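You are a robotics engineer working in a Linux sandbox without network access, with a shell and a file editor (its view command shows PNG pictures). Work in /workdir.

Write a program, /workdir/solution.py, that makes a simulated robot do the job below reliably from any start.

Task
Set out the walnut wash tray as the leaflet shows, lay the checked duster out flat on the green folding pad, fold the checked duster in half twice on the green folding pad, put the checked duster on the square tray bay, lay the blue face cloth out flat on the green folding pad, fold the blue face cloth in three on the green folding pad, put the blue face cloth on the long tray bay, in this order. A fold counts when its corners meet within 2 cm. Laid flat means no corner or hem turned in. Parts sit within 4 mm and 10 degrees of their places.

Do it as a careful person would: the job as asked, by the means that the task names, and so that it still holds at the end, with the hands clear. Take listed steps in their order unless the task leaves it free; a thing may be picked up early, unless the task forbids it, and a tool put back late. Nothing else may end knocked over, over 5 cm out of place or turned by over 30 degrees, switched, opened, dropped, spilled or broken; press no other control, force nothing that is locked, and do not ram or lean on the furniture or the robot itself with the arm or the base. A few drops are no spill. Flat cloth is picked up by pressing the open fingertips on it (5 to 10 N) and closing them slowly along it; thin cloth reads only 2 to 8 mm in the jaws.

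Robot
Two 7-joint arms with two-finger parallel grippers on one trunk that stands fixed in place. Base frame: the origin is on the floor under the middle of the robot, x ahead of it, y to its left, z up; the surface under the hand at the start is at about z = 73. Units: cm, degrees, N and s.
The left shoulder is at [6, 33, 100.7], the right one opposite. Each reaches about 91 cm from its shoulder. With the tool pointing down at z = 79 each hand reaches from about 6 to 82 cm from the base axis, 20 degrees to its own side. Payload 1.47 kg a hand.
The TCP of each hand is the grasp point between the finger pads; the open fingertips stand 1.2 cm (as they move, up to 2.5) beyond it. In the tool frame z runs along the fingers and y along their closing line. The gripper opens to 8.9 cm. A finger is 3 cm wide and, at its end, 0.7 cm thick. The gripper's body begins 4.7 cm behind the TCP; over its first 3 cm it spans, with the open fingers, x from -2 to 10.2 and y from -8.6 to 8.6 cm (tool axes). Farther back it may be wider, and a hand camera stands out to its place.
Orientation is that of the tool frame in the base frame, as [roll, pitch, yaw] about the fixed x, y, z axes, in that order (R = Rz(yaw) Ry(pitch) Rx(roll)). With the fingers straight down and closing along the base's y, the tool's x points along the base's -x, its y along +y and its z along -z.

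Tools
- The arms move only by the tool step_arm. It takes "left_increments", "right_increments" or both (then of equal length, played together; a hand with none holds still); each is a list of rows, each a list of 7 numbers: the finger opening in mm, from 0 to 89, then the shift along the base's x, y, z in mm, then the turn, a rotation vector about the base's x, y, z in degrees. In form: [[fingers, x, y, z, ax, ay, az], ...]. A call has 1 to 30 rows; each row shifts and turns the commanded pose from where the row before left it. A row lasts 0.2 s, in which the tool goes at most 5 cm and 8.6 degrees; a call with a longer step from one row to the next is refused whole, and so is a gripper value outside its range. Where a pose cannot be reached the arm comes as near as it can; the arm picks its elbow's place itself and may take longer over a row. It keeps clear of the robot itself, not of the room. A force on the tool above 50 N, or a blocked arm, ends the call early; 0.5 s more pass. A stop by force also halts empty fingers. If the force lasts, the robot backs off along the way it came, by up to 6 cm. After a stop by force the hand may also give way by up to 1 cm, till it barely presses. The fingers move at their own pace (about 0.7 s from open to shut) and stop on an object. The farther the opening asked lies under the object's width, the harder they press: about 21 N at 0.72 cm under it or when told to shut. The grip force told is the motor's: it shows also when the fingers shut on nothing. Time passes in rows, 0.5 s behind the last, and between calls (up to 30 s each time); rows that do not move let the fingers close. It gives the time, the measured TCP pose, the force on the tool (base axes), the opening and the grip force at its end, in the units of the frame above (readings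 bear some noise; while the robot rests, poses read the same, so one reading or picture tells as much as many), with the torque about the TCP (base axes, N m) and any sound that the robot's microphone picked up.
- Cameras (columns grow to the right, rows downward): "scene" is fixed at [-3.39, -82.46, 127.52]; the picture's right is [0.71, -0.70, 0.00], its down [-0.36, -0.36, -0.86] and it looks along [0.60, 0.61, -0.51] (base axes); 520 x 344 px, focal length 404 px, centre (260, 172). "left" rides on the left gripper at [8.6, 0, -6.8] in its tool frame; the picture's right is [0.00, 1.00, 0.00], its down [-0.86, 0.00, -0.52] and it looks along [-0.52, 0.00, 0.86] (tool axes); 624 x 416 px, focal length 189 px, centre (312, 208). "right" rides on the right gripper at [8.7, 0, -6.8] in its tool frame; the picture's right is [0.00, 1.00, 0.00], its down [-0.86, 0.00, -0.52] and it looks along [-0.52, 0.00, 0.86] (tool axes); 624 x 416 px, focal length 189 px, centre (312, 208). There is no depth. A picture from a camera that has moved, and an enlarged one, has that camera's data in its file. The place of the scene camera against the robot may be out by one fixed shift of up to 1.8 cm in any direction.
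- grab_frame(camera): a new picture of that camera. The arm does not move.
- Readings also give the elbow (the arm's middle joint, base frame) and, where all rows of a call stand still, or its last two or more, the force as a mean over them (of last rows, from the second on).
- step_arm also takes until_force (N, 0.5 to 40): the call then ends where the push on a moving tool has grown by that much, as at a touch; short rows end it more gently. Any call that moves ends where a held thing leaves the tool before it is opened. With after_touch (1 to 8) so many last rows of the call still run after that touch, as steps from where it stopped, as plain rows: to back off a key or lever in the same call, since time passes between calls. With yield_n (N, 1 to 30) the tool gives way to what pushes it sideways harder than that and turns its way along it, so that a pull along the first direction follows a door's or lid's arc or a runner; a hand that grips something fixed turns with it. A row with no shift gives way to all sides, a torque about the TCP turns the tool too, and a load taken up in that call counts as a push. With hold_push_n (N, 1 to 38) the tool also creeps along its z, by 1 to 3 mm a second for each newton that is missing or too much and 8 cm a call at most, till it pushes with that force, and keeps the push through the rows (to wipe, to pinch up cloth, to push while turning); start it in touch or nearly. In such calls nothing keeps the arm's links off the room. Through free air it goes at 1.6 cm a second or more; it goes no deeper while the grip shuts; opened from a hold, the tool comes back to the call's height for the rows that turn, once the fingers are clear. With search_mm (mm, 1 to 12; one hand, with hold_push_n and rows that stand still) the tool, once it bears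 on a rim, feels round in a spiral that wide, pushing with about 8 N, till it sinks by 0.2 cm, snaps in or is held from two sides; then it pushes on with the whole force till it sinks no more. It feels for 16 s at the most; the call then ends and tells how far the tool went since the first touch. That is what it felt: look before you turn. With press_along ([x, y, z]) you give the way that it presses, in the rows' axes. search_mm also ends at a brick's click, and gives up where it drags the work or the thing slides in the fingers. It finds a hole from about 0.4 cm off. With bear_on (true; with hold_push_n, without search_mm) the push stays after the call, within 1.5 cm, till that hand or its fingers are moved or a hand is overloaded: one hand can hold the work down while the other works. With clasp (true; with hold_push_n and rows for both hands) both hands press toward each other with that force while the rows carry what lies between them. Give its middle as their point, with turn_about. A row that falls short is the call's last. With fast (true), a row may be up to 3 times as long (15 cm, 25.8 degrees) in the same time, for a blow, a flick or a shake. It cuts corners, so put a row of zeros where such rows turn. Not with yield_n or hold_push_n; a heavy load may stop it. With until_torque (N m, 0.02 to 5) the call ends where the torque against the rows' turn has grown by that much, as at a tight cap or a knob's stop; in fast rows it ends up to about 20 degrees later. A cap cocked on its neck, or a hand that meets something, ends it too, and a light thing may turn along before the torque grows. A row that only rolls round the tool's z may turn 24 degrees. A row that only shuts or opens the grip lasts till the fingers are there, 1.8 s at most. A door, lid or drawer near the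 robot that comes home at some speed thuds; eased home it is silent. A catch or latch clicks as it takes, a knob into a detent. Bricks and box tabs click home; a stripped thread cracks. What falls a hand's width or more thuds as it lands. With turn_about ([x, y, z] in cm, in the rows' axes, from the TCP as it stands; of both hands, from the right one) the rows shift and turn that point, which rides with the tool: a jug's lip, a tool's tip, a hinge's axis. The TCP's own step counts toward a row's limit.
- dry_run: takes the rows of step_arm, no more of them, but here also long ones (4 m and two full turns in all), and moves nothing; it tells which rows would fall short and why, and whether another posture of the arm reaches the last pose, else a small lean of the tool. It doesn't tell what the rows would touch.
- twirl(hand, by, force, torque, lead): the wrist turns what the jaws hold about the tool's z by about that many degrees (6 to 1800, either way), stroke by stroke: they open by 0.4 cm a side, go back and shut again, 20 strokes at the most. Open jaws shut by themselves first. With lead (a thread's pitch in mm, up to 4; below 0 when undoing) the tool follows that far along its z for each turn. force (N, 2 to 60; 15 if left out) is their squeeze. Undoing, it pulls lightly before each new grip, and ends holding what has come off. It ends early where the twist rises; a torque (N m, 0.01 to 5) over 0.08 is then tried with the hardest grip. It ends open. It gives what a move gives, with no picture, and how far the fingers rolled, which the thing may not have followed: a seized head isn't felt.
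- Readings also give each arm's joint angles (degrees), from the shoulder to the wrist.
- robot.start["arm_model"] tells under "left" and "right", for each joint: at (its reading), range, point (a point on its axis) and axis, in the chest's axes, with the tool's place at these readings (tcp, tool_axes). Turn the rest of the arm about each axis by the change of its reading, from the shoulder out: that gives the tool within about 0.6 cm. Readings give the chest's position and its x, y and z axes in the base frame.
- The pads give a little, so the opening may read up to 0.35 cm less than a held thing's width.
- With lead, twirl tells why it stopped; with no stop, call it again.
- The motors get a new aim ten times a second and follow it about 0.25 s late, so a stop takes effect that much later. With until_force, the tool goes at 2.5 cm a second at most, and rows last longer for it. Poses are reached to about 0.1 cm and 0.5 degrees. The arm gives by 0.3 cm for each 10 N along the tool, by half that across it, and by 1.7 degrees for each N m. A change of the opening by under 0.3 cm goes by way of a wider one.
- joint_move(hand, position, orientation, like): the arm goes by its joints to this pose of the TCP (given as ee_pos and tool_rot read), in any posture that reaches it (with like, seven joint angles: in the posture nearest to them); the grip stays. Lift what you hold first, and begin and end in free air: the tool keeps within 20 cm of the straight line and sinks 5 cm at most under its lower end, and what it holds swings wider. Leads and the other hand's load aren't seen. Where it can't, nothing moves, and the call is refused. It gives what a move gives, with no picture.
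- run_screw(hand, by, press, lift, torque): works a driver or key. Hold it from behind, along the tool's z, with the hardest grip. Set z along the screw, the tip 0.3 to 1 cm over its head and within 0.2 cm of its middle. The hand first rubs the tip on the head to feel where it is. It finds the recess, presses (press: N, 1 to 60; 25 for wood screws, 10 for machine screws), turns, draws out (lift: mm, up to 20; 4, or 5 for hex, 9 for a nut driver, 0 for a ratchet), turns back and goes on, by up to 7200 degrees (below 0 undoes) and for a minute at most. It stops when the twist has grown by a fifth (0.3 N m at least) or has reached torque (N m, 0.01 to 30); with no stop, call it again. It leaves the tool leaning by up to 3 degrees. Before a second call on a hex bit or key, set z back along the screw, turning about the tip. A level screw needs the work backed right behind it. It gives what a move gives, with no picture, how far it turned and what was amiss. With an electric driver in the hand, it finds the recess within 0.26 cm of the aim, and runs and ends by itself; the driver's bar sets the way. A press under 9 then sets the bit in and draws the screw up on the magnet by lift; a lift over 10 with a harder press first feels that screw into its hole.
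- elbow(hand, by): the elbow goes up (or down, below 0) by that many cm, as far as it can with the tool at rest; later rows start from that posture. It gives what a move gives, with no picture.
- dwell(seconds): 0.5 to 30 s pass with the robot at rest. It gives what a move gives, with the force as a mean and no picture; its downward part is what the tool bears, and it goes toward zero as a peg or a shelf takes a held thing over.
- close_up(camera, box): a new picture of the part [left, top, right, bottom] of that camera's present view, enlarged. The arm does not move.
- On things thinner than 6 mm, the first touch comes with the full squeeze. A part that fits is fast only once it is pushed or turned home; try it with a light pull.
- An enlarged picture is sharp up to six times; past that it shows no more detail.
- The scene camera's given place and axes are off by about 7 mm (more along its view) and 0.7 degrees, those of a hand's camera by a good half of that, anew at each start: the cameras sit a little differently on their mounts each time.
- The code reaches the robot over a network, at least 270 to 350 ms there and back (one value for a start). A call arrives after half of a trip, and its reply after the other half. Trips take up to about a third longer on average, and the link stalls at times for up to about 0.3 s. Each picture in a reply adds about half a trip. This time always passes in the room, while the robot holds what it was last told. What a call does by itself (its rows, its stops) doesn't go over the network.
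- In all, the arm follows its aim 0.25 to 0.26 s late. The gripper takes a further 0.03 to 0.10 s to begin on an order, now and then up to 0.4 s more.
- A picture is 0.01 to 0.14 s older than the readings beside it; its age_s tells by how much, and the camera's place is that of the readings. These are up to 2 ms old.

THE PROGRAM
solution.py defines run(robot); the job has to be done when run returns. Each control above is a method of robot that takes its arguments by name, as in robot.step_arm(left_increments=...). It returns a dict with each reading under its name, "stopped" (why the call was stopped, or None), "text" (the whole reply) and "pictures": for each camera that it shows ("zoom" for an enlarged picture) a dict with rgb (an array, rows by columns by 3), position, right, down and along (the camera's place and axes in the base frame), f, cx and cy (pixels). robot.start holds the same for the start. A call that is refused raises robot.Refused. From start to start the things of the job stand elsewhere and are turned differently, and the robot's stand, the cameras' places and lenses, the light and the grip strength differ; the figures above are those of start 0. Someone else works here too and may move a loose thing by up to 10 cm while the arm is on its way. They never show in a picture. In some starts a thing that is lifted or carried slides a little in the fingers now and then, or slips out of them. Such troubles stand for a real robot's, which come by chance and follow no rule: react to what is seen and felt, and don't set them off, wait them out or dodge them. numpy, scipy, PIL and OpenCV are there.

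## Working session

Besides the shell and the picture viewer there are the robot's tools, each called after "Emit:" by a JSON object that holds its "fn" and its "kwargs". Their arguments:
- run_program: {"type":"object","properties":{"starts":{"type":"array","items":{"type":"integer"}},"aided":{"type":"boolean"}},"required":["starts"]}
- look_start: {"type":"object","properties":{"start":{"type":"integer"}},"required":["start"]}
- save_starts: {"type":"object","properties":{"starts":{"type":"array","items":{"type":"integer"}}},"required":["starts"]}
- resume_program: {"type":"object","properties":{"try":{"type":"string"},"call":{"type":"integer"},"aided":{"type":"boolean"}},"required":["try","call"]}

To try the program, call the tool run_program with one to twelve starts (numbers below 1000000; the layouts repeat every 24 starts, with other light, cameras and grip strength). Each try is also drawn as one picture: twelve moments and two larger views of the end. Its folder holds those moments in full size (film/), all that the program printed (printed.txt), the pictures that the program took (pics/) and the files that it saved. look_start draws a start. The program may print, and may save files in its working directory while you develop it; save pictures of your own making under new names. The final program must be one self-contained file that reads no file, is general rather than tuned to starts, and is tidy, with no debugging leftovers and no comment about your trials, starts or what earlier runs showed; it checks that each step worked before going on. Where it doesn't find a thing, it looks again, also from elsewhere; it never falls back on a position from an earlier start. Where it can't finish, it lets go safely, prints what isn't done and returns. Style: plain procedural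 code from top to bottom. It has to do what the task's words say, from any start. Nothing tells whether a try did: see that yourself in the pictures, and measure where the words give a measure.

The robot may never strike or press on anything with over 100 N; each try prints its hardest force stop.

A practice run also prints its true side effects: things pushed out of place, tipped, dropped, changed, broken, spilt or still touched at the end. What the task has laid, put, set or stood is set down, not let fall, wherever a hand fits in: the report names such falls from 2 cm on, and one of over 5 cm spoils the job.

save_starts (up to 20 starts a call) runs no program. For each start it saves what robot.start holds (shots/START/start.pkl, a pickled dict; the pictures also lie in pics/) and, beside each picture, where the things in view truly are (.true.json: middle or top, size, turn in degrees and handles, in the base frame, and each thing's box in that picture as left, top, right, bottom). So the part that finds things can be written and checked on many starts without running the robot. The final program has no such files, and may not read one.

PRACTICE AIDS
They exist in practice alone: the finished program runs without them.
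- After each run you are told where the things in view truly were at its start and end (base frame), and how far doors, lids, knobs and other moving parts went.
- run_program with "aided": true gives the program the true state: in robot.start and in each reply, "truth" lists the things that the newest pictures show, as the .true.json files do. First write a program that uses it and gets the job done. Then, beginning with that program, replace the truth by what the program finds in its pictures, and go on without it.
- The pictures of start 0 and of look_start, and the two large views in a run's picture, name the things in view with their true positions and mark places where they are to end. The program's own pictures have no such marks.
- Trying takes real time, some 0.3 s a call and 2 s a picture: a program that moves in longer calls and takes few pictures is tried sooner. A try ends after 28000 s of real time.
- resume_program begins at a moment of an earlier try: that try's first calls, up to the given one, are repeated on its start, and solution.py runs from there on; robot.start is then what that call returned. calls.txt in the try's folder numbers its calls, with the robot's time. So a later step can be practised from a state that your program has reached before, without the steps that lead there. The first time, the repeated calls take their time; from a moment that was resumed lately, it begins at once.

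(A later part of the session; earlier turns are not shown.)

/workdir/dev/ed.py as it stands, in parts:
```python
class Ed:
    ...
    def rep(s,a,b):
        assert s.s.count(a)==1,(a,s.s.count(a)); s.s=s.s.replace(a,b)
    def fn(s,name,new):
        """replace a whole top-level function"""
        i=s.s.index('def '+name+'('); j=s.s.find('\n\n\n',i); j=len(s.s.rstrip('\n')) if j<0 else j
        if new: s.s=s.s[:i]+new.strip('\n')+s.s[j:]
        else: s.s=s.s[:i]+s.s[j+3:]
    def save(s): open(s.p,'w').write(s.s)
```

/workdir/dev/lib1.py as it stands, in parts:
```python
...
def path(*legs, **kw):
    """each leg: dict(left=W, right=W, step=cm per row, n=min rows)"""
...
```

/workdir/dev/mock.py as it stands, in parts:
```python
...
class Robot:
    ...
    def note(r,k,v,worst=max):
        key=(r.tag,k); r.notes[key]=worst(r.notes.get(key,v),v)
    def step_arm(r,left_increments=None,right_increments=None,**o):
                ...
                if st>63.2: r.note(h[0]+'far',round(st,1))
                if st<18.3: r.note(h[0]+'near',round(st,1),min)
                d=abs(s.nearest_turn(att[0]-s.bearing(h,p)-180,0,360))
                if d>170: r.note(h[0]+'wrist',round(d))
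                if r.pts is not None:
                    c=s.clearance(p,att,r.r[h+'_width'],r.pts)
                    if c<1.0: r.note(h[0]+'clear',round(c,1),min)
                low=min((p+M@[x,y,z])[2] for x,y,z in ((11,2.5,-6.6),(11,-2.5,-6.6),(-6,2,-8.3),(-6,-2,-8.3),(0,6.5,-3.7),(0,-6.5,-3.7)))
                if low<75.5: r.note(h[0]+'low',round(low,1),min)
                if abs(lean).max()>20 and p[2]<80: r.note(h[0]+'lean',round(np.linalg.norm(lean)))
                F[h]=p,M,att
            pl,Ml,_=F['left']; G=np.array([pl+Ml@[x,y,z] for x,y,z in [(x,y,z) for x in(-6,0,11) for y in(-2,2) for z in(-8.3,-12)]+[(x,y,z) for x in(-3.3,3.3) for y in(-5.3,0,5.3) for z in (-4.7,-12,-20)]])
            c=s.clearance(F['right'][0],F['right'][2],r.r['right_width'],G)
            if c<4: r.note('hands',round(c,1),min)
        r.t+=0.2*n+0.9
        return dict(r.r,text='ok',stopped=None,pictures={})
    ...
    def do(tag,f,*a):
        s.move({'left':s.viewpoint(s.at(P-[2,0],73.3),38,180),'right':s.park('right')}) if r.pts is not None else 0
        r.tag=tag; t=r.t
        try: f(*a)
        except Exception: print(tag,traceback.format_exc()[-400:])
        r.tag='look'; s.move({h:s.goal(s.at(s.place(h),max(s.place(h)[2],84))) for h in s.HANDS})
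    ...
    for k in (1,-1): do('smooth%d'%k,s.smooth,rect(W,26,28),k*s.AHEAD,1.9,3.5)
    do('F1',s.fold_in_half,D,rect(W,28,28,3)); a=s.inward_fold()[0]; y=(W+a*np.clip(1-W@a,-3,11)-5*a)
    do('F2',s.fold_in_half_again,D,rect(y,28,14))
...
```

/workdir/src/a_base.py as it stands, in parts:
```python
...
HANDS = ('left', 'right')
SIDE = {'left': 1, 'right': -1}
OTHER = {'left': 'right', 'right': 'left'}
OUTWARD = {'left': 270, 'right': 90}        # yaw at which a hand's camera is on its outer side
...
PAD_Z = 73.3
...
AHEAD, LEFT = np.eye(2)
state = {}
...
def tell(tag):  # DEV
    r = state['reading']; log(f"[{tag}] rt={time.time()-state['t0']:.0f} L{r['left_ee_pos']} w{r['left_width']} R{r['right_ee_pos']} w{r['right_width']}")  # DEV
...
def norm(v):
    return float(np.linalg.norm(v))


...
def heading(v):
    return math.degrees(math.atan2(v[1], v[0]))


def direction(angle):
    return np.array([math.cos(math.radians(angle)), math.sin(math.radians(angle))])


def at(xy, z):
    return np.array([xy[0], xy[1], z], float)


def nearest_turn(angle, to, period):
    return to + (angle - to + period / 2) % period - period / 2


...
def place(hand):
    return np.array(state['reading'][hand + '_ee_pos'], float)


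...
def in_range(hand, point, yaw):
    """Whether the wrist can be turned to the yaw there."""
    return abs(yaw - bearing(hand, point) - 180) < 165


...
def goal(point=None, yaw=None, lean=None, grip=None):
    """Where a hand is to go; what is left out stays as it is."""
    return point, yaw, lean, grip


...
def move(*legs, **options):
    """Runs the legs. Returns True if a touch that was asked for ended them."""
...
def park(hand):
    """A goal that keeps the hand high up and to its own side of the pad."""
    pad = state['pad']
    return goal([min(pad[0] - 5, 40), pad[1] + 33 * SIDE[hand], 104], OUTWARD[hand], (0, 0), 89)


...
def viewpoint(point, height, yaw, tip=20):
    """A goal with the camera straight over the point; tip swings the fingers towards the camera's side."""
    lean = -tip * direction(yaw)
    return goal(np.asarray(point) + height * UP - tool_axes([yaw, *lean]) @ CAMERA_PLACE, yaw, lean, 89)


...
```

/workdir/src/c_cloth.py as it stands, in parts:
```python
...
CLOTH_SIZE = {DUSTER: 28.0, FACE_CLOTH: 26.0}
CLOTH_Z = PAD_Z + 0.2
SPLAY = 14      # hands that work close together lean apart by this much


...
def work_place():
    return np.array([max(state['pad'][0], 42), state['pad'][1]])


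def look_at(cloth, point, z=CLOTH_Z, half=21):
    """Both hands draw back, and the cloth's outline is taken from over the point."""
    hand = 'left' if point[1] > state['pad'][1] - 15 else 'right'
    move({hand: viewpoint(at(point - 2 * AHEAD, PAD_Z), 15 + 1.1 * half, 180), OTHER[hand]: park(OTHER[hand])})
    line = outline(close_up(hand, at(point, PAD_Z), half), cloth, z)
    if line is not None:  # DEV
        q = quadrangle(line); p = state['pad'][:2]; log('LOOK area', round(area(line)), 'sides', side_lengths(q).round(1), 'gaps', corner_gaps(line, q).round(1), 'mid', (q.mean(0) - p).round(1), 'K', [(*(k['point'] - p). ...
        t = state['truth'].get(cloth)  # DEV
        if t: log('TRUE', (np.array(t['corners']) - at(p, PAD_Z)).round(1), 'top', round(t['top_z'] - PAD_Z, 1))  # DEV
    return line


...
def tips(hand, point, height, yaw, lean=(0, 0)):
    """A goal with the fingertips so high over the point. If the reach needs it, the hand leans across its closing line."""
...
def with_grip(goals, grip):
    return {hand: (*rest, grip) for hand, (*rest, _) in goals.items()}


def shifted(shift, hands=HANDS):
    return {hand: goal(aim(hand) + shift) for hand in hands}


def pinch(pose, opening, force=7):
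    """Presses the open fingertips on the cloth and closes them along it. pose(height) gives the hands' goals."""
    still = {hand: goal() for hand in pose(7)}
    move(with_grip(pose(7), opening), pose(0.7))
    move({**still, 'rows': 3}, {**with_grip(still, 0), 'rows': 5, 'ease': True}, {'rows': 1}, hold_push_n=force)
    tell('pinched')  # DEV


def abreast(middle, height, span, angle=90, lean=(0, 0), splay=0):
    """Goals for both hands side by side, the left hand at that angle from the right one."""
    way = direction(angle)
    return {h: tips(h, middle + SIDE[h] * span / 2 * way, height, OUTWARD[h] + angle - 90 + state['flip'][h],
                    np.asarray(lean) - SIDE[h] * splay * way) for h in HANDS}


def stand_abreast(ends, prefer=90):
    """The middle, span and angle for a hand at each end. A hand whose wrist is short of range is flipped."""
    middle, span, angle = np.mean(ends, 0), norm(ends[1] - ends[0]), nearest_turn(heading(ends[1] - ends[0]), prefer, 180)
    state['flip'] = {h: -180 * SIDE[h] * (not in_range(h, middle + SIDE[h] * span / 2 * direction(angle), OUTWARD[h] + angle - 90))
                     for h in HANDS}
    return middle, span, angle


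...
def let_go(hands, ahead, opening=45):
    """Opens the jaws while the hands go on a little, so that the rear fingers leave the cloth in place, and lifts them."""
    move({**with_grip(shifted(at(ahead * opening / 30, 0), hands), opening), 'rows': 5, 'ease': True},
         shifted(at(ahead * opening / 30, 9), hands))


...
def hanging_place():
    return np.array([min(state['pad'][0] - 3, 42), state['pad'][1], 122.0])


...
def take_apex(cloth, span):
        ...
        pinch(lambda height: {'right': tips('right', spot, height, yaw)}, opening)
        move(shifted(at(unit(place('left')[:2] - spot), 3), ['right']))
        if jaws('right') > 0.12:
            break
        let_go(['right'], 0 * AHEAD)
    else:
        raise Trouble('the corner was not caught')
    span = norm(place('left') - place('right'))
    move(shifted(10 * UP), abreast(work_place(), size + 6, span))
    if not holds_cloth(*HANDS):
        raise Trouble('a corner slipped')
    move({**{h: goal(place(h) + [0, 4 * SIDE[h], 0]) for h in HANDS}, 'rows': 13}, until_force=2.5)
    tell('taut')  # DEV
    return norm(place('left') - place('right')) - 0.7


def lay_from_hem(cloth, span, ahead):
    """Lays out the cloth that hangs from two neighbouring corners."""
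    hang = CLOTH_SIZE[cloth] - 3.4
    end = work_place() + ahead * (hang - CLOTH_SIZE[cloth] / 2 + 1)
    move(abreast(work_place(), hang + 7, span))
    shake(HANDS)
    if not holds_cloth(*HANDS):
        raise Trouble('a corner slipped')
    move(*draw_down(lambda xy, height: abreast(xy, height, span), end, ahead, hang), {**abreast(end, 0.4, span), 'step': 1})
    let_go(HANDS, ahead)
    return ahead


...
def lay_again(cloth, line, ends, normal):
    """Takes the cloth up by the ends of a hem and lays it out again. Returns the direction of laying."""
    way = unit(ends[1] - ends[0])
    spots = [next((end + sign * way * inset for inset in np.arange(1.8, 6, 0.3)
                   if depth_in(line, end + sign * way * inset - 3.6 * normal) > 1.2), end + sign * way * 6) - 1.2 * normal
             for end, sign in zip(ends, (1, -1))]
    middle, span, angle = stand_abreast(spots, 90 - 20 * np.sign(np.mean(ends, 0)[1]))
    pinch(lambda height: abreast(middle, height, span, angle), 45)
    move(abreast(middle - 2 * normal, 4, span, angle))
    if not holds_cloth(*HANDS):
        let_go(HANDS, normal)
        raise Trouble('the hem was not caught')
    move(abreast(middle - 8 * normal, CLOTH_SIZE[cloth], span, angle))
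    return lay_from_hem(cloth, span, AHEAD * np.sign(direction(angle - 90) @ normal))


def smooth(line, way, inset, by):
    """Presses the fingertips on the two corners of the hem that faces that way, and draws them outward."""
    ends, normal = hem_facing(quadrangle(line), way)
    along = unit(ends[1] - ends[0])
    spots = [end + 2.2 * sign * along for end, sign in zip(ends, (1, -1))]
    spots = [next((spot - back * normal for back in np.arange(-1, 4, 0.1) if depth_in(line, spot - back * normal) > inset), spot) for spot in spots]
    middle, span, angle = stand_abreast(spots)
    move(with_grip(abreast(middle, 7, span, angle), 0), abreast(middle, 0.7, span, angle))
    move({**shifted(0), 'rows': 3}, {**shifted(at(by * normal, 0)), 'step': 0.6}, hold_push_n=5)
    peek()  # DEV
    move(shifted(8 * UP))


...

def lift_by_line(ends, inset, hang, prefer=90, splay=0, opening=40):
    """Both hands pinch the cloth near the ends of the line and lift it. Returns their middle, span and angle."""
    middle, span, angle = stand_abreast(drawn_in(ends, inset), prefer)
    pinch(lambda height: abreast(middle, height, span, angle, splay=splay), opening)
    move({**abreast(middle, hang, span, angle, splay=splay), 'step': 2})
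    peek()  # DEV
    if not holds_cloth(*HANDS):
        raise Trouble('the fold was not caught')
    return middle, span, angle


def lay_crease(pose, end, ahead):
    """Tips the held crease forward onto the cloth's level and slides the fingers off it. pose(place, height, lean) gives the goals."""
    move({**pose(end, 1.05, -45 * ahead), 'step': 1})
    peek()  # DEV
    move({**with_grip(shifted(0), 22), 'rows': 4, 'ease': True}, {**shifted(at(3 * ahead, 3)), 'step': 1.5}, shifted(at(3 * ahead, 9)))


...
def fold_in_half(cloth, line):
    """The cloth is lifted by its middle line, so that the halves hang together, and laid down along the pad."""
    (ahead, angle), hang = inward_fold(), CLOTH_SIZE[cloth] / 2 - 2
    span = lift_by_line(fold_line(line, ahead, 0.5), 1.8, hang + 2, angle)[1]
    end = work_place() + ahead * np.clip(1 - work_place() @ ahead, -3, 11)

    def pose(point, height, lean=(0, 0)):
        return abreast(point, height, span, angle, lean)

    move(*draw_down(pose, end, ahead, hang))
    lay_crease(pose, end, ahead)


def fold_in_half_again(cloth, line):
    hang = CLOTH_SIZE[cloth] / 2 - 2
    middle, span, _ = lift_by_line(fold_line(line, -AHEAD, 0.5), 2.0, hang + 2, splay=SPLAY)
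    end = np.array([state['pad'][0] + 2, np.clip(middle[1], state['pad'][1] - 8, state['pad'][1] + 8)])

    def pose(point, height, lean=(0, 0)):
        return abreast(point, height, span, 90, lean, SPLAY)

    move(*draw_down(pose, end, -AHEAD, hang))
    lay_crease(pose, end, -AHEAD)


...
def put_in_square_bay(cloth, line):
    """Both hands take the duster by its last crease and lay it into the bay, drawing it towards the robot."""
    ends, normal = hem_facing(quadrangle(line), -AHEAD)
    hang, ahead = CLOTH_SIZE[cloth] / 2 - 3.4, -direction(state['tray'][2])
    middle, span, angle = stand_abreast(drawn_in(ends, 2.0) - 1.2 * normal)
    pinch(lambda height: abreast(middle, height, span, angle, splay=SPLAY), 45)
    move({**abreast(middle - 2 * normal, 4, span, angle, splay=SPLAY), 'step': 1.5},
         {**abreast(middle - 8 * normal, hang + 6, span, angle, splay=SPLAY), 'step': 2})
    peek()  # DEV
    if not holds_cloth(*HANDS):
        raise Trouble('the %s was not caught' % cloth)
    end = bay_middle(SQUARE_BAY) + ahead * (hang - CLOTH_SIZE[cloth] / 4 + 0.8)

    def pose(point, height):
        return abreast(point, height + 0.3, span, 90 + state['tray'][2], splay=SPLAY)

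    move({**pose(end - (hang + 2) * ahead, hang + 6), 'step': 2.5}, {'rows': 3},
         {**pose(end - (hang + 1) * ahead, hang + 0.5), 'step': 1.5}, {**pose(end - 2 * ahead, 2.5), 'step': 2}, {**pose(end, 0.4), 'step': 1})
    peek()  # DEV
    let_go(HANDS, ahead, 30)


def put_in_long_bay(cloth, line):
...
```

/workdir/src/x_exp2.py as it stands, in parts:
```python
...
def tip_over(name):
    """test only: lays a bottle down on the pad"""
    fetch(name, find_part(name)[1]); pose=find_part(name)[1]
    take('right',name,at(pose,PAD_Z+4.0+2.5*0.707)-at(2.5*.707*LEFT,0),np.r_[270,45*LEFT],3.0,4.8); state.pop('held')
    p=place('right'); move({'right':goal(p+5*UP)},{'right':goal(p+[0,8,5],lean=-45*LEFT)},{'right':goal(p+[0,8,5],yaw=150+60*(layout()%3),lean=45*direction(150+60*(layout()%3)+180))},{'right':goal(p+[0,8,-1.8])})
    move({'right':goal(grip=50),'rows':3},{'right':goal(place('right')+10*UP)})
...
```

```bash
cd /workdir; python3 - <<'E'
import sys; sys.path.insert(0,'dev')
from ed import Ed
c=Ed('c_cloth.py')
c.rep("SPLAY = 14      # hands that work close together lean apart by this much\n","")
c.fn('abreast','''
def abreast(middle, height, span, angle=90, lean=(0, 0), splay=0):
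    """Goals for both hands side by side, the left hand at that angle from the right one. When close, they lean apart."""
    way, needed = direction(angle), 15 + 5 * any(flip % 360 for flip in state['flip'].values())
    splay = max(splay, 2.9 * (needed - span))
    return {h: tips(h, middle + SIDE[h] * span / 2 * way, height, OUTWARD[h] + angle - 90 + state['flip'][h],
                    np.asarray(lean) - SIDE[h] * splay * way) for h in HANDS}
''')
c.fn('stand_abreast','''
def stand_abreast(ends, prefer=90, flip=360):
    """The middle, span and angle for a hand at each end. A wrist that is short of range is turned on by the flip."""
    middle, span, angle = np.mean(ends, 0), norm(ends[1] - ends[0]), nearest_turn(heading(ends[1] - ends[0]), prefer, 180)
    state['flip'] = {}
    for h in HANDS:
        point, yaw = middle + SIDE[h] * span / 2 * direction(angle), OUTWARD[h] + angle - 90
        state['flip'][h] = next((-SIDE[h] * by for by in (0, flip) if in_range(h, point, yaw - SIDE[h] * by)), -SIDE[h] * 180)
    return middle, span, angle
''')
c.rep("90 - 20 * np.sign(np.mean(ends, 0)[1]))","90 - 20 * np.sign(np.mean(ends, 0)[1]), 180)")
c.rep("""    move(abreast(middle - 8 * normal, CLOTH_SIZE[cloth], span, angle))
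""","""    move(abreast(middle - 8 * normal, CLOTH_SIZE[cloth], span, angle),
         *[abreast(work_place(), CLOTH_SIZE[cloth] + 3.6, span, turned) for turned in np.linspace(angle, 90, 4)])
""")
c.rep("def lift_by_line(ends, inset, hang, prefer=90, splay=0, opening=40):","def lift_by_line(ends, inset, hang, prefer=90):")
c.rep("""    pinch(lambda height: abreast(middle, height, span, angle, splay=splay), opening)
    move({**abreast(middle, hang, span, angle, splay=splay), 'step': 2})""","""    pinch(lambda height: abreast(middle, height, span, angle), 40)
    move({**abreast(middle, hang, span, angle), 'step': 2})""")
c.rep("pose(end, 1.05, -45 * ahead)","pose(end, 1.05, -40 * ahead)")
c.rep("np.clip(1 - work_place() @ ahead, -3, 11)","np.clip(-2 - work_place() @ ahead, 4, 10)")
c.rep("2.0, hang + 2, splay=SPLAY)","2.0, hang + 2)")
c.rep("np.clip(middle[1], state['pad'][1] - 8, state['pad'][1] + 8)","max(middle[1], state['pad'][1])")
c.rep("span, 90, lean, SPLAY)","span, 90, lean)")
c.s=c.s.replace(", splay=SPLAY","")
c.save()
E
sed -i 's/np.clip(1-W@a,-3,11)/np.clip(-2-W@a,4,10)/; s/if abs(lean).max()>20 and p\[2\]<80/if np.linalg.norm(lean)>48 and p[2]<80/; s/if low<75.5/if low<74.7/' dev/mock.py
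cat src/a_base.py src/b_tray.py src/c_cloth.py src/x_exp2.py > solution.py; python3 dev/mock.py
```

```text
[ 50.5 -11.5] [1.  0.1] True
   relay1 hands=1.7
   relay3 hands=0.3
   F1 hands=2.4
   look hands=2.3
   F2 hands=3.0
   sq hands=3.8
   Z hands=0.5
[45.5 -6.5] [1.  0.1] True
   relay1 hands=2.7
   F1 hands=1.4
   look hands=1.0
   F2 hands=3.0
   sq hands=3.8
   Z hands=0.4
[40.5 -1.5] [1.  0.1] True
   relay1 hands=2.8
   F1 hands=1.2
   look hands=0.9
   F2 hands=3.0
   sq hands=3.8
   Z hands=0.3
[50.5 -1.5] [1.  0.1] True
   relay1 hands=1.7
   F1 hands=2.8
   look hands=2.4
   F2 hands=3.0
   sq hands=3.8
   Z hands=2.2
[40.5  8.5] [1.  0.1] True
   relay1 hands=2.8
   F2 hands=2.2
   look hands=2.2
   sq hands=3.4
[45.5  3.5] [1.  0.1] True
   relay1 hands=2.7
   F2 hands=3.0
   look hands=3.0
   sq hands=3.8
```

```bash
cd /workdir; python3 - <<'E'
import sys; sys.path.insert(0,'dev')
from ed import Ed
c=Ed('c_cloth.py')
c.fn('pinch','''
def approach(pose, opening):
    """Brings the fingertips just over the cloth. pose(height) gives the hands' goals. Of two hands, the left goes first."""
    above = with_grip(pose(7), opening)
    if len(above) > 1 and abs(above['right'][1] - OUTWARD['right']) + abs(above['left'][1] - OUTWARD['left']) > 60:
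        move({**above, 'right': goal(yaw=above['right'][1])})
    move(above, pose(0.7))


def pinch(pose, opening):
    """Presses the open fingertips on the cloth and closes them along it."""
    approach(pose, opening)
    still = {hand: goal() for hand in pose(0)}
    move({**still, 'rows': 3}, {**with_grip(still, 0), 'rows': 5, 'ease': True}, {'rows': 1}, hold_push_n=7)
    tell('pinched')  # DEV
''')
c.rep("    move(with_grip(abreast(middle, 7, span, angle), 0), abreast(middle, 0.7, span, angle))\n","    approach(lambda height: abreast(middle, height, span, angle), 0)\n")
c.rep("""    move({hand: viewpoint(at(point - 2 * AHEAD, PAD_Z), 15 + 1.1 * half, 180), OTHER[hand]: park(OTHER[hand])})
""","""    view = viewpoint(at(point - 2 * AHEAD, PAD_Z), 15 + 1.1 * half, 180)
    move({hand: goal(at(place(hand), view[0][2]), 180, (0, 0)), OTHER[hand]: park(OTHER[hand])}, {hand: view})
""")
c.rep("view[0][2]), 180, (0, 0))","view[0][2]), lean=(0, 0))")
c.save()
E
python3 - <<'E'
p='/workdir/dev/mock.py'; t=open(p).read()
t=t.replace("s.move({'left':s.viewpoint(s.at(P-[2,0],73.3),38,180),'right':s.park('right')}) if r.pts is not None else 0","o=s.outline; s.outline=lambda *a:None; s.look_at(D,P); s.outline=o")
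open(p,'w').write(t)
E
cat src/a_base.py src/b_tray.py src/c_cloth.py src/x_exp2.py > solution.py; python3 dev/mock.py
```

```text
[ 50.5 -11.5] [1.  0.1] True
   relay1 hands=0.2
   relay3 hands=0.3
   F1 rwrist=178
   F2 hands=3.0
   look hands=0.9
   sq hands=3.8
   Z rwrist=179
[45.5 -6.5] [1.  0.1] True
   relay1 hands=1.6
   F1 rwrist=178
   F2 hands=3.0
   look hands=0.9
   sq hands=3.8
   Z rwrist=178
[40.5 -1.5] [1.  0.1] True
   relay1 hands=1.3
   F1 rwrist=179
   F2 hands=3.0
   look hands=-0.4
   sq hands=3.8
   Z rwrist=179
[50.5 -1.5] [1.  0.1] True
   relay1 hands=0.2
   F1 rwrist=179
   F2 hands=3.0
   look hands=-0.5
   sq hands=3.8
   Z rwrist=180
[40.5  8.5] [1.  0.1] True
   relay1 hands=1.3
   F2 hands=2.2
   look hands=-0.4
   sq hands=3.4
[45.5  3.5] [1.  0.1] True
   relay1 hands=1.6
   F2 hands=3.0
   look hands=-0.4
   sq hands=3.8
```

```bash
cd /workdir; python3 - <<'E'
import sys; sys.path.insert(0,'dev')
from ed import Ed
c=Ed('c_cloth.py')
c.rep("goal(yaw=above['right'][1])","goal(yaw=min(above['right'][1], 270))")
c.rep("view[0][2]), lean=(0, 0))","view[0][2]))")
c.save()
p='/workdir/dev/mock.py'; t=open(p).read()
t=t.replace("if c<4: r.note('hands',round(c,1),min)","if c<2.5: r.note('hands',(round(float(c),1),F['left'][0].round().tolist(),F['left'][2].round().tolist(),F['right'][0].round().tolist(),F['right'][2].round().tolist()),min)")
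open(p,'w').write(t)
E
cat src/a_base.py src/b_tray.py src/c_cloth.py src/x_exp2.py > solution.py; python3 dev/mock.py
```

```text
[ 50.5 -11.5] [1.  0.1] True
   relay1 hands=(0.2, [41.0, -25.0, 83.0], [188.0, -0.0, 0.0], [56.0, -30.0, 90.0], [188.0, -0.0, 0.0])
   relay3 hands=(0.3, [60.0, -8.0, 108.0], [202.0, 22.0, 9.0], [40.0, -16.0, 107.0], [202.0, 0.0, -0.0])
   look hands=(1.3, [39.0, -35.0, 102.0], [270.0, 3.0, -26.0], [40.0, -44.0, 104.0], [90.0, 0.0, 0.0])
[45.5 -6.5] [1.  0.1] True
   relay1 hands=(1.6, [36.0, -20.0, 83.0], [188.0, -0.0, 0.0], [50.0, -27.0, 92.0], [188.0, -0.0, 0.0])
   look hands=(1.1, [34.0, -31.0, 96.0], [270.0, -0.0, -15.0], [38.0, -40.0, 97.0], [90.0, -0.0, 6.0])
[40.5 -1.5] [1.  0.1] True
   relay1 hands=(1.3, [32.0, -15.0, 83.0], [188.0, -0.0, 0.0], [46.0, -22.0, 92.0], [188.0, -0.0, 0.0])
   look hands=(1.2, [29.0, -26.0, 96.0], [270.0, -0.0, -15.0], [33.0, -35.0, 97.0], [90.0, -2.0, 6.0])
[50.5 -1.5] [1.  0.1] True
   relay1 hands=(0.2, [41.0, -15.0, 83.0], [188.0, -0.0, 0.0], [56.0, -20.0, 90.0], [188.0, 0.0, -0.0])
   look hands=(0.1, [39.0, -26.0, 102.0], [270.0, -0.0, -15.0], [40.0, -34.0, 104.0], [90.0, -0.0, -0.0])
[40.5  8.5] [1.  0.1] True
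   relay1 hands=(1.3, [32.0, -5.0, 83.0], [188.0, -0.0, 0.0], [46.0, -12.0, 92.0], [188.0, -0.0, 0.0])
   look hands=(-2.6, [32.0, -7.0, 99.0], [3.0, -2.0, 40.0], [38.0, -22.0, 101.0], [104.0, -0.0, 6.0])
   F2 hands=(2.2, [38.0, 14.0, 80.0], [270.0, 28.0, -7.0], [38.0, 3.0, 80.0], [90.0, 40.0, 14.0])
[45.5  3.5] [1.  0.1] True
   relay1 hands=(1.6, [36.0, -10.0, 83.0], [188.0, -0.0, 0.0], [50.0, -17.0, 92.0], [188.0, -0.0, 0.0])
   look hands=(-0.6, [35.0, -12.0, 99.0], [3.0, 3.0, 31.0], [43.0, -27.0, 101.0], [104.0, -0.0, 6.0])
```

```bash
cd /workdir; python3 - <<'E'
import sys; sys.path.insert(0,'dev')
from ed import Ed
c=Ed('c_cloth.py')
c.rep("goal(yaw=min(above['right'][1], 270))","goal([above['right'][0][0], *place('right')[1:]], min(above['right'][1], 270))")
c.rep("'step': 1.5}, shifted(at(3 * ahead, 9)))","'step': 1.5}, pose(end + 3 * ahead, 12))")
c.rep("""    move(abreast(middle - 8 * normal, CLOTH_SIZE[cloth], span, angle),
         *[abreast(work_place(), CLOTH_SIZE[cloth] + 3.6, span, turned) for turned in np.linspace(angle, 90, 4)])""",
"""    move(*[abreast(hanging_place()[:2], CLOTH_SIZE[cloth] + 2, span, turned) for turned in np.linspace(angle, 90, 4)])""")
c.rep("    move(abreast(work_place(), hang + 7, span))\n","    move(abreast(hanging_place()[:2], hang + 7, span))\n")
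c.rep("abreast(work_place(), size + 6, span))","abreast(hanging_place()[:2], size + 6, span))")
c.rep("    let_go(HANDS, ahead, 30)\n","    let_go(HANDS, ahead, 30)\n    move({'left': park('left')})\n")
c.save()
E
cat src/a_base.py src/b_tray.py src/c_cloth.py src/x_exp2.py > solution.py; python3 dev/mock.py
```

```text
[ 50.5 -11.5] [1.  0.1] True
[45.5 -6.5] [1.  0.1] True
[40.5 -1.5] [1.  0.1] True
[50.5 -1.5] [1.  0.1] True
[40.5  8.5] [1.  0.1] True
   F2 hands=(2.2, [38.0, 14.0, 80.0], [270.0, 28.0, -7.0], [38.0, 3.0, 80.0], [90.0, 40.0, 14.0])
[45.5  3.5] [1.  0.1] True
```

```bash
cd /workdir; sed -i 's/lean=45\*direction(150+60\*(layout()%3)+180)/lean=45*direction(150+60*(layout()%3))/' src/x_exp2.py; cat src/a_base.py src/b_tray.py src/c_cloth.py src/x_exp2.py > solution.py; python3 -c "import solution"; cat > dev/undef.py <<'E'
import ast,builtins,sys
t=ast.parse(open('/workdir/solution.py').read())
defined=set(dir(builtins))
for n in ast.walk(t):
    if isinstance(n,(ast.FunctionDef,ast.ClassDef)): defined.add(n.name)
    if isinstance(n,ast.Name) and isinstance(n.ctx,ast.Store): defined.add(n.id)
    if isinstance(n,ast.arg): defined.add(n.arg)
    if isinstance(n,ast.alias): defined.add((n.asname or n.name).split('.')[0])
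    if isinstance(n,ast.ExceptHandler) and n.name: defined.add(n.name)
used={n.id for n in ast.walk(t) if isinstance(n,ast.Name) and isinstance(n.ctx,ast.Load)}
print('undefined',used-defined)
top=[n.name for n in t.body if isinstance(n,ast.FunctionDef)]+[x.id for n in t.body if isinstance(n,ast.Assign) for x in ast.walk(n) if isinstance(x,ast.Name) and isinstance(x.ctx,ast.Store)]
print('unused',[n for n in top if n not in used],'dups',[n for n in set(top) if top.count(n)>1])
E
python3 dev/undef.py
```

```text
undefined set()
unused [] dups []
```

Emit:
{"fn": "run_program", "kwargs": {"starts": [0,1,3,4,5,6,7,10,2,23,21,22], "aided": true}}

```text
start 0: the program ran to its end; ended at 505 s after 173 calls; force stops 0; side effects: wash duster is still touched; picture: runs/015_start0/film.png
truly, at the start (base frame, cm): white soap dish middle [74.2, -0.9, 74.2], turned -75.0 degrees; lilac guest soap middle [70.5, 12.4, 74.2], turned 88.0 degrees; teal tooth mug middle [73.8, -13.5, 77.2], turned -121.0 degrees; green shampoo bottle middle [72.5, -29.0, 76.6], turned -93.0 degrees; orange shower gel bottle middle [74.1, -38.0, 76.6], turned 12.0 degrees; pink lotion bottle middle [71.8, -22.5, 76.6], turned 65.0 degrees; checked duster middle [43.1, 19.0, 74.8]; green folding pad top [50.5, -11.5, 73.3], turned 90.0 degrees; square tray bay top [44.3, -41.2, 73.6], turned 90.0 degrees; blue face cloth middle [63.1, 24.0, 75.3]; long tray bay top [50.5, -56.6, 73.6], turned 90.0 degrees; walnut wash tray middle [50.5, -47.5, 73.9], turned -90.0 degrees
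truly, at the end (base frame, cm): white soap dish middle [74.2, -0.9, 74.2], turned -75.0 degrees; lilac guest soap middle [70.5, 12.4, 74.2], turned 88.0 degrees; teal tooth mug middle [73.8, -13.5, 77.2], turned -121.0 degrees; green shampoo bottle middle [72.5, -29.0, 76.6], turned -93.0 degrees; orange shower gel bottle middle [74.1, -38.0, 76.6], turned 12.0 degrees; pink lotion bottle middle [71.8, -22.5, 76.6], turned 65.0 degrees; checked duster middle [60.6, -4.1, 83.0]; green folding pad top [50.5, -11.5, 73.3], turned 90.0 degrees; square tray bay top [44.3, -41.2, 73.6], turned 90.0 degrees; blue face cloth middle [63.1, 24.0, 75.3]; long tray bay top [50.5, -56.6, 73.6], turned 90.0 degrees; wash tray leaflet middle [93.2, -14.8, 86.3], turned -89.0 degrees; walnut wash tray middle [50.5, -47.5, 73.9], turned -90.0 degrees

start 1: the program ran to its end; ended at 463 s after 172 calls; force stops 0; side effects: none; picture: runs/015_start1/film.png
truly, at the start (base frame, cm): white soap dish middle [74.7, 0.9, 74.2], turned -101.0 degrees; lilac guest soap middle [73.0, 21.9, 74.2], turned 25.0 degrees; teal tooth mug middle [76.5, -12.9, 77.2], turned -168.0 degrees; green shampoo bottle middle [70.5, -25.4, 76.6], turned -102.0 degrees; orange shower gel bottle middle [70.1, -36.2, 76.6], turned 90.0 degrees; pink lotion bottle middle [80.8, -29.3, 76.6], turned 148.0 degrees; checked duster middle [46.2, 28.5, 75.0]; green folding pad top [50.5, -1.5, 73.3], turned 90.0 degrees; square tray bay top [44.3, -31.2, 73.6], turned 90.0 degrees; blue face cloth middle [62.8, 29.7, 75.2]; long tray bay top [50.5, -46.6, 73.6], turned 90.0 degrees; walnut wash tray middle [50.5, -37.5, 73.9], turned -90.0 degrees
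truly, at the end (base frame, cm): white soap dish middle [74.7, 0.9, 74.2], turned -101.0 degrees; lilac guest soap middle [73.0, 21.9, 74.2], turned 25.0 degrees; teal tooth mug middle [76.5, -12.9, 77.2], turned -168.0 degrees; green shampoo bottle middle [70.5, -25.4, 76.6], turned -102.0 degrees; orange shower gel bottle middle [70.1, -36.2, 76.6], turned 90.0 degrees; pink lotion bottle middle [80.8, -29.3, 76.6], turned 148.0 degrees; checked duster middle [46.2, 28.5, 75.0]; green folding pad top [50.5, -1.5, 73.3], turned 90.0 degrees; square tray bay top [44.3, -31.2, 73.6], turned 90.0 degrees; blue face cloth middle [49.1, -2.3, 73.9]; long tray bay top [50.5, -46.6, 73.6], turned 90.0 degrees; walnut wash tray middle [50.5, -37.5, 73.9], turned -90.0 degrees

start 3: the program ran to its end; ended at 518 s after 188 calls; force stops 0; side effects: none; picture: runs/015_start3/film.png
truly, at the start (base frame, cm): white soap dish middle [71.1, -2.7, 74.2], turned -87.0 degrees; lilac guest soap middle [70.3, 11.3, 74.2], turned 56.0 degrees; teal tooth mug middle [68.9, -14.0, 77.2], turned -161.0 degrees; green shampoo bottle middle [69.6, -42.3, 76.6], turned -92.0 degrees; orange shower gel bottle middle [70.7, -26.9, 76.6], turned 104.0 degrees; pink lotion bottle middle [75.4, -37.0, 76.6], turned -172.0 degrees; checked duster middle [35.9, 15.7, 75.4]; green folding pad top [45.5, -6.5, 73.3], turned 90.0 degrees; square tray bay top [39.3, -36.2, 73.6], turned 90.0 degrees; blue face cloth middle [58.1, 25.9, 75.0]; long tray bay top [45.5, -51.6, 73.6], turned 90.0 degrees; walnut wash tray middle [45.5, -42.5, 73.9], turned -90.0 degrees
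truly, at the end (base frame, cm): white soap dish middle [71.1, -2.7, 74.2], turned -87.0 degrees; lilac guest soap middle [70.3, 11.3, 74.2], turned 56.0 degrees; teal tooth mug middle [68.9, -14.0, 77.2], turned -161.0 degrees; green shampoo bottle middle [69.6, -42.3, 76.6], turned -92.0 degrees; orange shower gel bottle middle [70.7, -26.9, 76.6], turned 104.0 degrees; pink lotion bottle middle [75.4, -37.0, 76.6], turned -172.0 degrees; checked duster middle [35.8, 16.2, 75.2]; green folding pad top [45.5, -6.5, 73.3], turned 90.0 degrees; square tray bay top [39.3, -36.2, 73.6], turned 90.0 degrees; blue face cloth middle [43.2, -50.5, 74.9]; long tray bay top [45.5, -51.6, 73.6], turned 90.0 degrees; walnut wash tray middle [45.5, -42.5, 73.9], turned -90.0 degrees

start 4: the program ran to its end; ended at 321 s after 108 calls; force stops 0; side effects: wash duster is still touched; picture: runs/015_start4/film.png
truly, at the start (base frame, cm): white soap dish middle [68.6, 9.7, 74.2], turned 95.0 degrees; lilac guest soap middle [70.3, -6.7, 74.2], turned 148.0 degrees; teal tooth mug middle [71.3, -29.8, 77.2], turned 175.0 degrees; green shampoo bottle middle [67.8, -20.2, 76.6], turned -129.0 degrees; orange shower gel bottle middle [67.0, -39.1, 76.6], turned -18.0 degrees; pink lotion bottle middle [73.1, 1.2, 76.6], turned 86.0 degrees; checked duster middle [40.0, 30.1, 75.2]; green folding pad top [45.5, -1.5, 73.3], turned 90.0 degrees; square tray bay top [39.3, -31.2, 73.6], turned 90.0 degrees; blue face cloth middle [65.7, 31.2, 74.9]; long tray bay top [45.5, -46.6, 73.6], turned 90.0 degrees; walnut wash tray middle [45.5, -37.5, 73.9], turned -90.0 degrees
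truly, at the end (base frame, cm): white soap dish middle [68.6, 9.7, 74.2], turned 95.0 degrees; lilac guest soap middle [70.3, -6.7, 74.2], turned 148.0 degrees; teal tooth mug middle [71.3, -29.8, 77.2], turned 175.0 degrees; green shampoo bottle middle [67.8, -20.2, 76.6], turned -129.0 degrees; orange shower gel bottle middle [67.0, -39.1, 76.6], turned -18.0 degrees; pink lotion bottle middle [73.1, 1.2, 76.6], turned 86.0 degrees; checked duster middle [45.0, -2.5, 78.0]; green folding pad top [45.5, -1.5, 73.3], turned 90.0 degrees; square tray bay top [39.3, -31.2, 73.6], turned 90.0 degrees; blue face cloth middle [65.7, 31.2, 74.9]; long tray bay top [45.5, -46.6, 73.6], turned 90.0 degrees; walnut wash tray middle [45.5, -37.5, 73.9], turned -90.0 degrees; wash tray leaflet middle [87.9, -6.8, 86.3], turned -89.0 degrees

start 5: the program ran to its end; ended at 507 s after 193 calls; force stops 1, the hardest at 50 N; side effects: none; picture: runs/015_start5/film.png
truly, at the start (base frame, cm): white soap dish middle [63.7, -1.0, 74.2], turned -78.0 degrees; lilac guest soap middle [64.8, 14.9, 74.2], turned -172.0 degrees; teal tooth mug middle [64.5, -15.6, 77.2], turned -166.0 degrees; green shampoo bottle middle [67.9, -23.6, 76.6], turned 143.0 degrees; orange shower gel bottle middle [59.9, -36.1, 76.6], turned -115.0 degrees; pink lotion bottle middle [71.8, -34.2, 76.6], turned -104.0 degrees; checked duster middle [27.2, 24.7, 74.5]; green folding pad top [40.5, -1.5, 73.3], turned 90.0 degrees; square tray bay top [34.3, -31.2, 73.6], turned 90.0 degrees; blue face cloth middle [50.0, 35.5, 74.9]; long tray bay top [40.5, -46.6, 73.6], turned 90.0 degrees; walnut wash tray middle [40.5, -37.5, 73.9], turned -90.0 degrees; wash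 tray leaflet middle [82.1, -2.0, 86.3], turned -88.0 degrees
truly, at the end (base frame, cm): white soap dish middle [63.7, -1.0, 74.2], turned -78.0 degrees; lilac guest soap middle [64.8, 14.9, 74.2], turned -172.0 degrees; teal tooth mug middle [64.5, -15.6, 77.2], turned -166.0 degrees; green shampoo bottle middle [67.9, -23.6, 76.6], turned 143.0 degrees; orange shower gel bottle middle [59.9, -36.1, 76.6], turned -115.0 degrees; pink lotion bottle middle [71.8, -34.2, 76.6], turned -104.0 degrees; checked duster middle [27.2, 24.7, 74.5]; green folding pad top [40.5, -1.5, 73.3], turned 90.0 degrees; square tray bay top [34.3, -31.2, 73.6], turned 90.0 degrees; blue face cloth middle [43.9, -2.6, 73.8]; long tray bay top [40.5, -46.6, 73.6], turned 90.0 degrees; walnut wash tray middle [40.5, -37.5, 73.9], turned -90.0 degrees

start 6: the program ran to its end; ended at 485 s after 170 calls; force stops 0; side effects: wash duster is still touched; picture: runs/015_start6/film.png
truly, at the start (base frame, cm): white soap dish middle [64.3, -10.0, 74.2], turned 43.0 degrees; lilac guest soap middle [64.3, 14.9, 74.2], turned 59.0 degrees; teal tooth mug middle [70.3, -34.8, 77.2], turned 148.0 degrees; green shampoo bottle middle [59.6, -46.0, 76.6], turned 169.0 degrees; orange shower gel bottle middle [62.0, -34.5, 76.6], turned -148.0 degrees; pink lotion bottle middle [63.5, -25.3, 76.6], turned -48.0 degrees; checked duster middle [28.4, 24.2, 75.0]; green folding pad top [40.5, -6.5, 73.3], turned 90.0 degrees; square tray bay top [34.3, -36.2, 73.6], turned 90.0 degrees; blue face cloth middle [51.2, 27.5, 75.4]; long tray bay top [40.5, -51.6, 73.6], turned 90.0 degrees; walnut wash tray middle [40.5, -42.5, 73.9], turned -90.0 degrees
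truly, at the end (base frame, cm): white soap dish middle [64.3, -10.0, 74.2], turned 43.0 degrees; lilac guest soap middle [64.3, 14.9, 74.2], turned 59.0 degrees; teal tooth mug middle [70.3, -34.8, 77.2], turned 148.0 degrees; green shampoo bottle middle [59.6, -46.0, 76.6], turned 169.0 degrees; orange shower gel bottle middle [62.0, -34.5, 76.6], turned -148.0 degrees; pink lotion bottle middle [63.5, -25.3, 76.6], turned -48.0 degrees; checked duster middle [50.5, -4.2, 83.1]; green folding pad top [40.5, -6.5, 73.3], turned 90.0 degrees; square tray bay top [34.3, -36.2, 73.6], turned 90.0 degrees; blue face cloth middle [51.2, 27.5, 75.4]; long tray bay top [40.5, -51.6, 73.6], turned 90.0 degrees; wash tray leaflet middle [82.4, -7.6, 86.3], turned -89.0 degrees; walnut wash tray middle [40.5, -42.5, 73.9], turned -90.0 degrees

start 7: the program ran to its end; ended at 472 s after 178 calls; force stops 0; side effects: wash towel is still touched; picture: runs/015_start7/film.png
truly, at the start (base frame, cm): white soap dish middle [70.5, 9.1, 74.2], turned 20.0 degrees; lilac guest soap middle [72.4, 22.7, 74.2], turned -38.0 degrees; teal tooth mug middle [72.5, -7.2, 77.2], turned -80.0 degrees; green shampoo bottle middle [67.2, -22.6, 76.6], turned -173.0 degrees; orange shower gel bottle middle [70.0, -39.1, 76.6], turned -28.0 degrees; pink lotion bottle middle [66.6, -16.7, 76.6], turned 102.0 degrees; checked duster middle [37.4, 34.1, 74.8]; green folding pad top [45.5, 3.5, 73.3], turned 90.0 degrees; square tray bay top [39.3, -26.2, 73.6], turned 90.0 degrees; blue face cloth middle [57.0, 33.1, 75.1]; long tray bay top [45.5, -41.6, 73.6], turned 90.0 degrees; walnut wash tray middle [45.5, -32.5, 73.9], turned -90.0 degrees
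truly, at the end (base frame, cm): white soap dish middle [70.5, 9.1, 74.2], turned 20.0 degrees; lilac guest soap middle [72.4, 22.7, 74.2], turned -38.0 degrees; teal tooth mug middle [72.5, -7.2, 77.2], turned -80.0 degrees; green shampoo bottle middle [67.2, -22.6, 76.6], turned -173.0 degrees; orange shower gel bottle middle [70.0, -39.1, 76.6], turned -28.0 degrees; pink lotion bottle middle [66.6, -16.7, 76.6], turned 102.0 degrees; checked duster middle [37.4, 34.1, 74.8]; green folding pad top [45.5, 3.5, 73.3], turned 90.0 degrees; square tray bay top [39.3, -26.2, 73.6], turned 90.0 degrees; blue face cloth middle [42.7, 3.3, 75.4]; long tray bay top [45.5, -41.6, 73.6], turned 90.0 degrees; wash tray leaflet middle [87.9, 0.0, 86.3], turned -90.0 degrees; walnut wash tray middle [45.5, -32.5, 73.9], turned -90.0 degrees

start 10: the program ran to its end; ended at 515 s after 187 calls; force stops 0; side effects: wash duster is still touched; picture: runs/015_start10/film.png
truly, at the start (base frame, cm): white soap dish middle [69.2, 15.5, 74.2], turned -91.0 degrees; lilac guest soap middle [68.0, 28.4, 74.2], turned -153.0 degrees; teal tooth mug middle [68.7, 5.6, 77.2], turned -169.0 degrees; green shampoo bottle middle [65.4, -18.7, 76.6], turned -118.0 degrees; orange shower gel bottle middle [67.2, -8.0, 76.6], turned 25.0 degrees; pink lotion bottle middle [71.5, -22.2, 76.6], turned 118.0 degrees; checked duster middle [33.9, 35.1, 75.4]; green folding pad top [45.5, 8.5, 73.3], turned 90.0 degrees; square tray bay top [39.3, -21.2, 73.6], turned 90.0 degrees; blue face cloth middle [57.3, 44.7, 75.0]; long tray bay top [45.5, -36.6, 73.6], turned 90.0 degrees; walnut wash tray middle [45.5, -27.5, 73.9], turned -90.0 degrees; wash tray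 leaflet middle [85.9, 3.7, 86.3], turned -88.0 degrees
truly, at the end (base frame, cm): white soap dish middle [69.2, 15.5, 74.2], turned -91.0 degrees; lilac guest soap middle [68.0, 28.4, 74.2], turned -153.0 degrees; teal tooth mug middle [68.7, 5.6, 77.2], turned -169.0 degrees; green shampoo bottle middle [65.4, -18.7, 76.6], turned -118.0 degrees; orange shower gel bottle middle [67.2, -8.0, 76.6], turned 25.0 degrees; pink lotion bottle middle [71.5, -22.2, 76.6], turned 118.0 degrees; checked duster middle [40.3, -24.8, 75.1]; green folding pad top [45.5, 8.5, 73.3], turned 90.0 degrees; square tray bay top [39.3, -21.2, 73.6], turned 90.0 degrees; blue face cloth middle [57.3, 44.7, 75.0]; long tray bay top [45.5, -36.6, 73.6], turned 90.0 degrees; walnut wash tray middle [45.5, -27.5, 73.9], turned -90.0 degrees

start 2: the program ran to its end; ended at 651 s after 261 calls; force stops 0; side effects: none; picture: runs/015_start2/film.png
truly, at the start (base frame, cm): white soap dish middle [68.3, 12.1, 74.2], turned -98.0 degrees; lilac guest soap middle [62.5, 27.7, 74.2], turned 56.0 degrees; teal tooth mug middle [66.5, -12.3, 77.2], turned -39.0 degrees; green shampoo bottle middle [65.5, -20.2, 76.6], turned -61.0 degrees; orange shower gel bottle middle [61.4, -5.0, 76.6], turned 177.0 degrees; pink lotion bottle middle [65.6, 3.7, 76.6], turned 81.0 degrees; checked duster middle [27.2, 39.6, 75.0]; green folding pad top [40.5, 8.5, 73.3], turned 90.0 degrees; square tray bay top [34.3, -21.2, 73.6], turned 90.0 degrees; blue face cloth middle [45.9, 36.1, 74.8]; long tray bay top [40.5, -36.6, 73.6], turned 90.0 degrees; walnut wash tray middle [40.5, -27.5, 73.9], turned -90.0 degrees
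truly, at the end (base frame, cm): white soap dish middle [52.5, -17.1, 74.8], turned -90.0 degrees; lilac guest soap middle [52.6, -17.2, 76.0], turned 90.0 degrees; teal tooth mug middle [52.6, -27.0, 77.8], turned -40.0 degrees; green shampoo bottle middle [46.3, -14.9, 77.2], turned -91.0 degrees; orange shower gel bottle middle [46.2, -21.1, 77.2], turned -97.0 degrees; pink lotion bottle middle [46.3, -27.4, 77.2], turned -93.0 degrees; checked duster middle [27.2, 39.6, 75.0]; green folding pad top [40.5, 8.5, 73.3], turned 90.0 degrees; square tray bay top [34.3, -21.2, 73.6], turned 90.0 degrees; blue face cloth middle [45.9, 36.1, 74.8]; long tray bay top [40.5, -36.6, 73.6], turned 90.0 degrees; walnut wash tray middle [40.5, -27.5, 73.9], turned -90.0 degrees

start 23: the program ran to its end; ended at 658 s after 260 calls; force stops 0; side effects: none; picture: runs/015_start23/film.png
truly, at the start (base frame, cm): white soap dish middle [62.8, 10.8, 74.2], turned 98.0 degrees; lilac guest soap middle [65.9, 26.6, 74.2], turned 82.0 degrees; teal tooth mug middle [66.6, -7.1, 77.2], turned 63.0 degrees; green shampoo bottle middle [60.3, -31.7, 76.6], turned 21.0 degrees; orange shower gel bottle middle [62.6, -22.1, 76.6], turned 141.0 degrees; pink lotion bottle middle [65.7, -14.1, 76.6], turned -100.0 degrees; checked duster middle [33.2, 27.1, 74.9]; green folding pad top [40.5, -1.5, 73.3], turned 90.0 degrees; square tray bay top [34.3, -31.2, 73.6], turned 90.0 degrees; blue face cloth middle [49.2, 28.0, 75.1]; long tray bay top [40.5, -46.6, 73.6], turned 90.0 degrees; walnut wash tray middle [40.5, -37.5, 73.9], turned -90.0 degrees; wash tray leaflet middle [82.9, -5.0, 86.3], turned -90.0 degrees
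truly, at the end (base frame, cm): white soap dish middle [52.5, -27.1, 74.8], turned 90.0 degrees; lilac guest soap middle [52.5, -27.0, 76.0], turned 90.0 degrees; teal tooth mug middle [52.5, -36.9, 77.8], turned 63.0 degrees; green shampoo bottle middle [46.2, -24.9, 77.2], turned -90.0 degrees; orange shower gel bottle middle [46.4, -31.1, 77.2], turned -91.0 degrees; pink lotion bottle middle [46.4, -37.3, 77.2], turned -91.0 degrees; checked duster middle [33.2, 27.1, 74.9]; green folding pad top [40.5, -1.5, 73.3], turned 90.0 degrees; square tray bay top [34.3, -31.2, 73.6], turned 90.0 degrees; blue face cloth middle [49.2, 28.0, 75.1]; long tray bay top [40.5, -46.6, 73.6], turned 90.0 degrees; walnut wash tray middle [40.5, -37.5, 73.9], turned -90.0 degrees

start 21: the program ran to its end; ended at 289 s after 114 calls; force stops 0; side effects: wash gel is still touched; picture: runs/015_start21/film.png
truly, at the start (base frame, cm): white soap dish middle [66.4, 2.7, 74.2], turned -96.0 degrees; lilac guest soap middle [66.3, 16.1, 74.2], turned 11.0 degrees; teal tooth mug middle [67.4, -12.1, 77.2], turned -107.0 degrees; green shampoo bottle middle [66.7, -27.2, 76.6], turned -109.0 degrees; orange shower gel bottle middle [74.1, -34.6, 76.6], turned 115.0 degrees; pink lotion bottle middle [57.0, 17.1, 76.6], turned 109.0 degrees; checked duster middle [34.2, 27.8, 74.8]; green folding pad top [40.5, -1.5, 73.3], turned 90.0 degrees; square tray bay top [34.3, -31.2, 73.6], turned 90.0 degrees; blue face cloth middle [50.2, 30.7, 75.3]; long tray bay top [40.5, -46.6, 73.6], turned 90.0 degrees; walnut wash tray middle [40.5, -37.5, 73.9], turned -90.0 degrees
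truly, at the end (base frame, cm): white soap dish middle [66.4, 2.7, 74.2], turned -96.0 degrees; lilac guest soap middle [66.3, 16.1, 74.2], turned 11.0 degrees; teal tooth mug middle [67.4, -12.1, 77.2], turned -107.0 degrees; green shampoo bottle middle [66.7, -27.2, 76.6], turned -109.0 degrees; orange shower gel bottle middle [42.9, -5.4, 76.9], turned 115.0 degrees; pink lotion bottle middle [46.2, -37.3, 77.2], turned -90.0 degrees; checked duster middle [34.2, 27.8, 74.8]; green folding pad top [40.5, -1.5, 73.3], turned 90.0 degrees; square tray bay top [34.3, -31.2, 73.6], turned 90.0 degrees; blue face cloth middle [50.2, 30.7, 75.3]; long tray bay top [40.5, -46.6, 73.6], turned 90.0 degrees; walnut wash tray middle [40.5, -37.5, 73.9], turned -90.0 degrees; wash tray leaflet middle [83.2, -7.0, 86.3], turned -90.0 degrees

start 22: the program ran to its end; ended at 609 s after 249 calls; force stops 0; side effects: none; picture: runs/015_start22/film.png
truly, at the start (base frame, cm): white soap dish middle [75.2, 8.2, 74.2], turned -83.0 degrees; lilac guest soap middle [75.4, 18.2, 74.2], turned -156.0 degrees; teal tooth mug middle [76.7, -2.0, 77.2], turned 38.0 degrees; green shampoo bottle middle [77.5, -31.7, 76.6], turned -106.0 degrees; orange shower gel bottle middle [70.9, -9.1, 76.6], turned 172.0 degrees; pink lotion bottle middle [70.7, -16.5, 76.6], turned -92.0 degrees; checked duster middle [39.6, 30.5, 74.6]; green folding pad top [50.5, 3.5, 73.3], turned 90.0 degrees; square tray bay top [44.3, -26.2, 73.6], turned 90.0 degrees; blue face cloth middle [60.5, 32.4, 75.2]; long tray bay top [50.5, -41.6, 73.6], turned 90.0 degrees; walnut wash tray middle [50.5, -32.5, 73.9], turned -90.0 degrees; wash tray leaflet middle [92.9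, 0.0, 86.3], turned -90.0 degrees
truly, at the end (base frame, cm): white soap dish middle [75.2, 8.2, 74.2], turned -83.0 degrees; lilac guest soap middle [75.4, 18.2, 74.2], turned -156.0 degrees; teal tooth mug middle [76.7, -2.0, 77.2], turned 38.0 degrees; green shampoo bottle middle [56.4, -19.9, 77.2], turned -91.0 degrees; orange shower gel bottle middle [56.2, -26.1, 77.2], turned -91.0 degrees; pink lotion bottle middle [56.3, -32.3, 77.2], turned -92.0 degrees; checked duster middle [39.6, 30.5, 74.6]; green folding pad top [50.5, 3.5, 73.3], turned 90.0 degrees; square tray bay top [44.3, -26.2, 73.6], turned 90.0 degrees; long tray bay top [50.5, -41.6, 73.6], turned 90.0 degrees; walnut wash tray middle [50.5, -32.5, 73.9], turned -90.0 degrees
```

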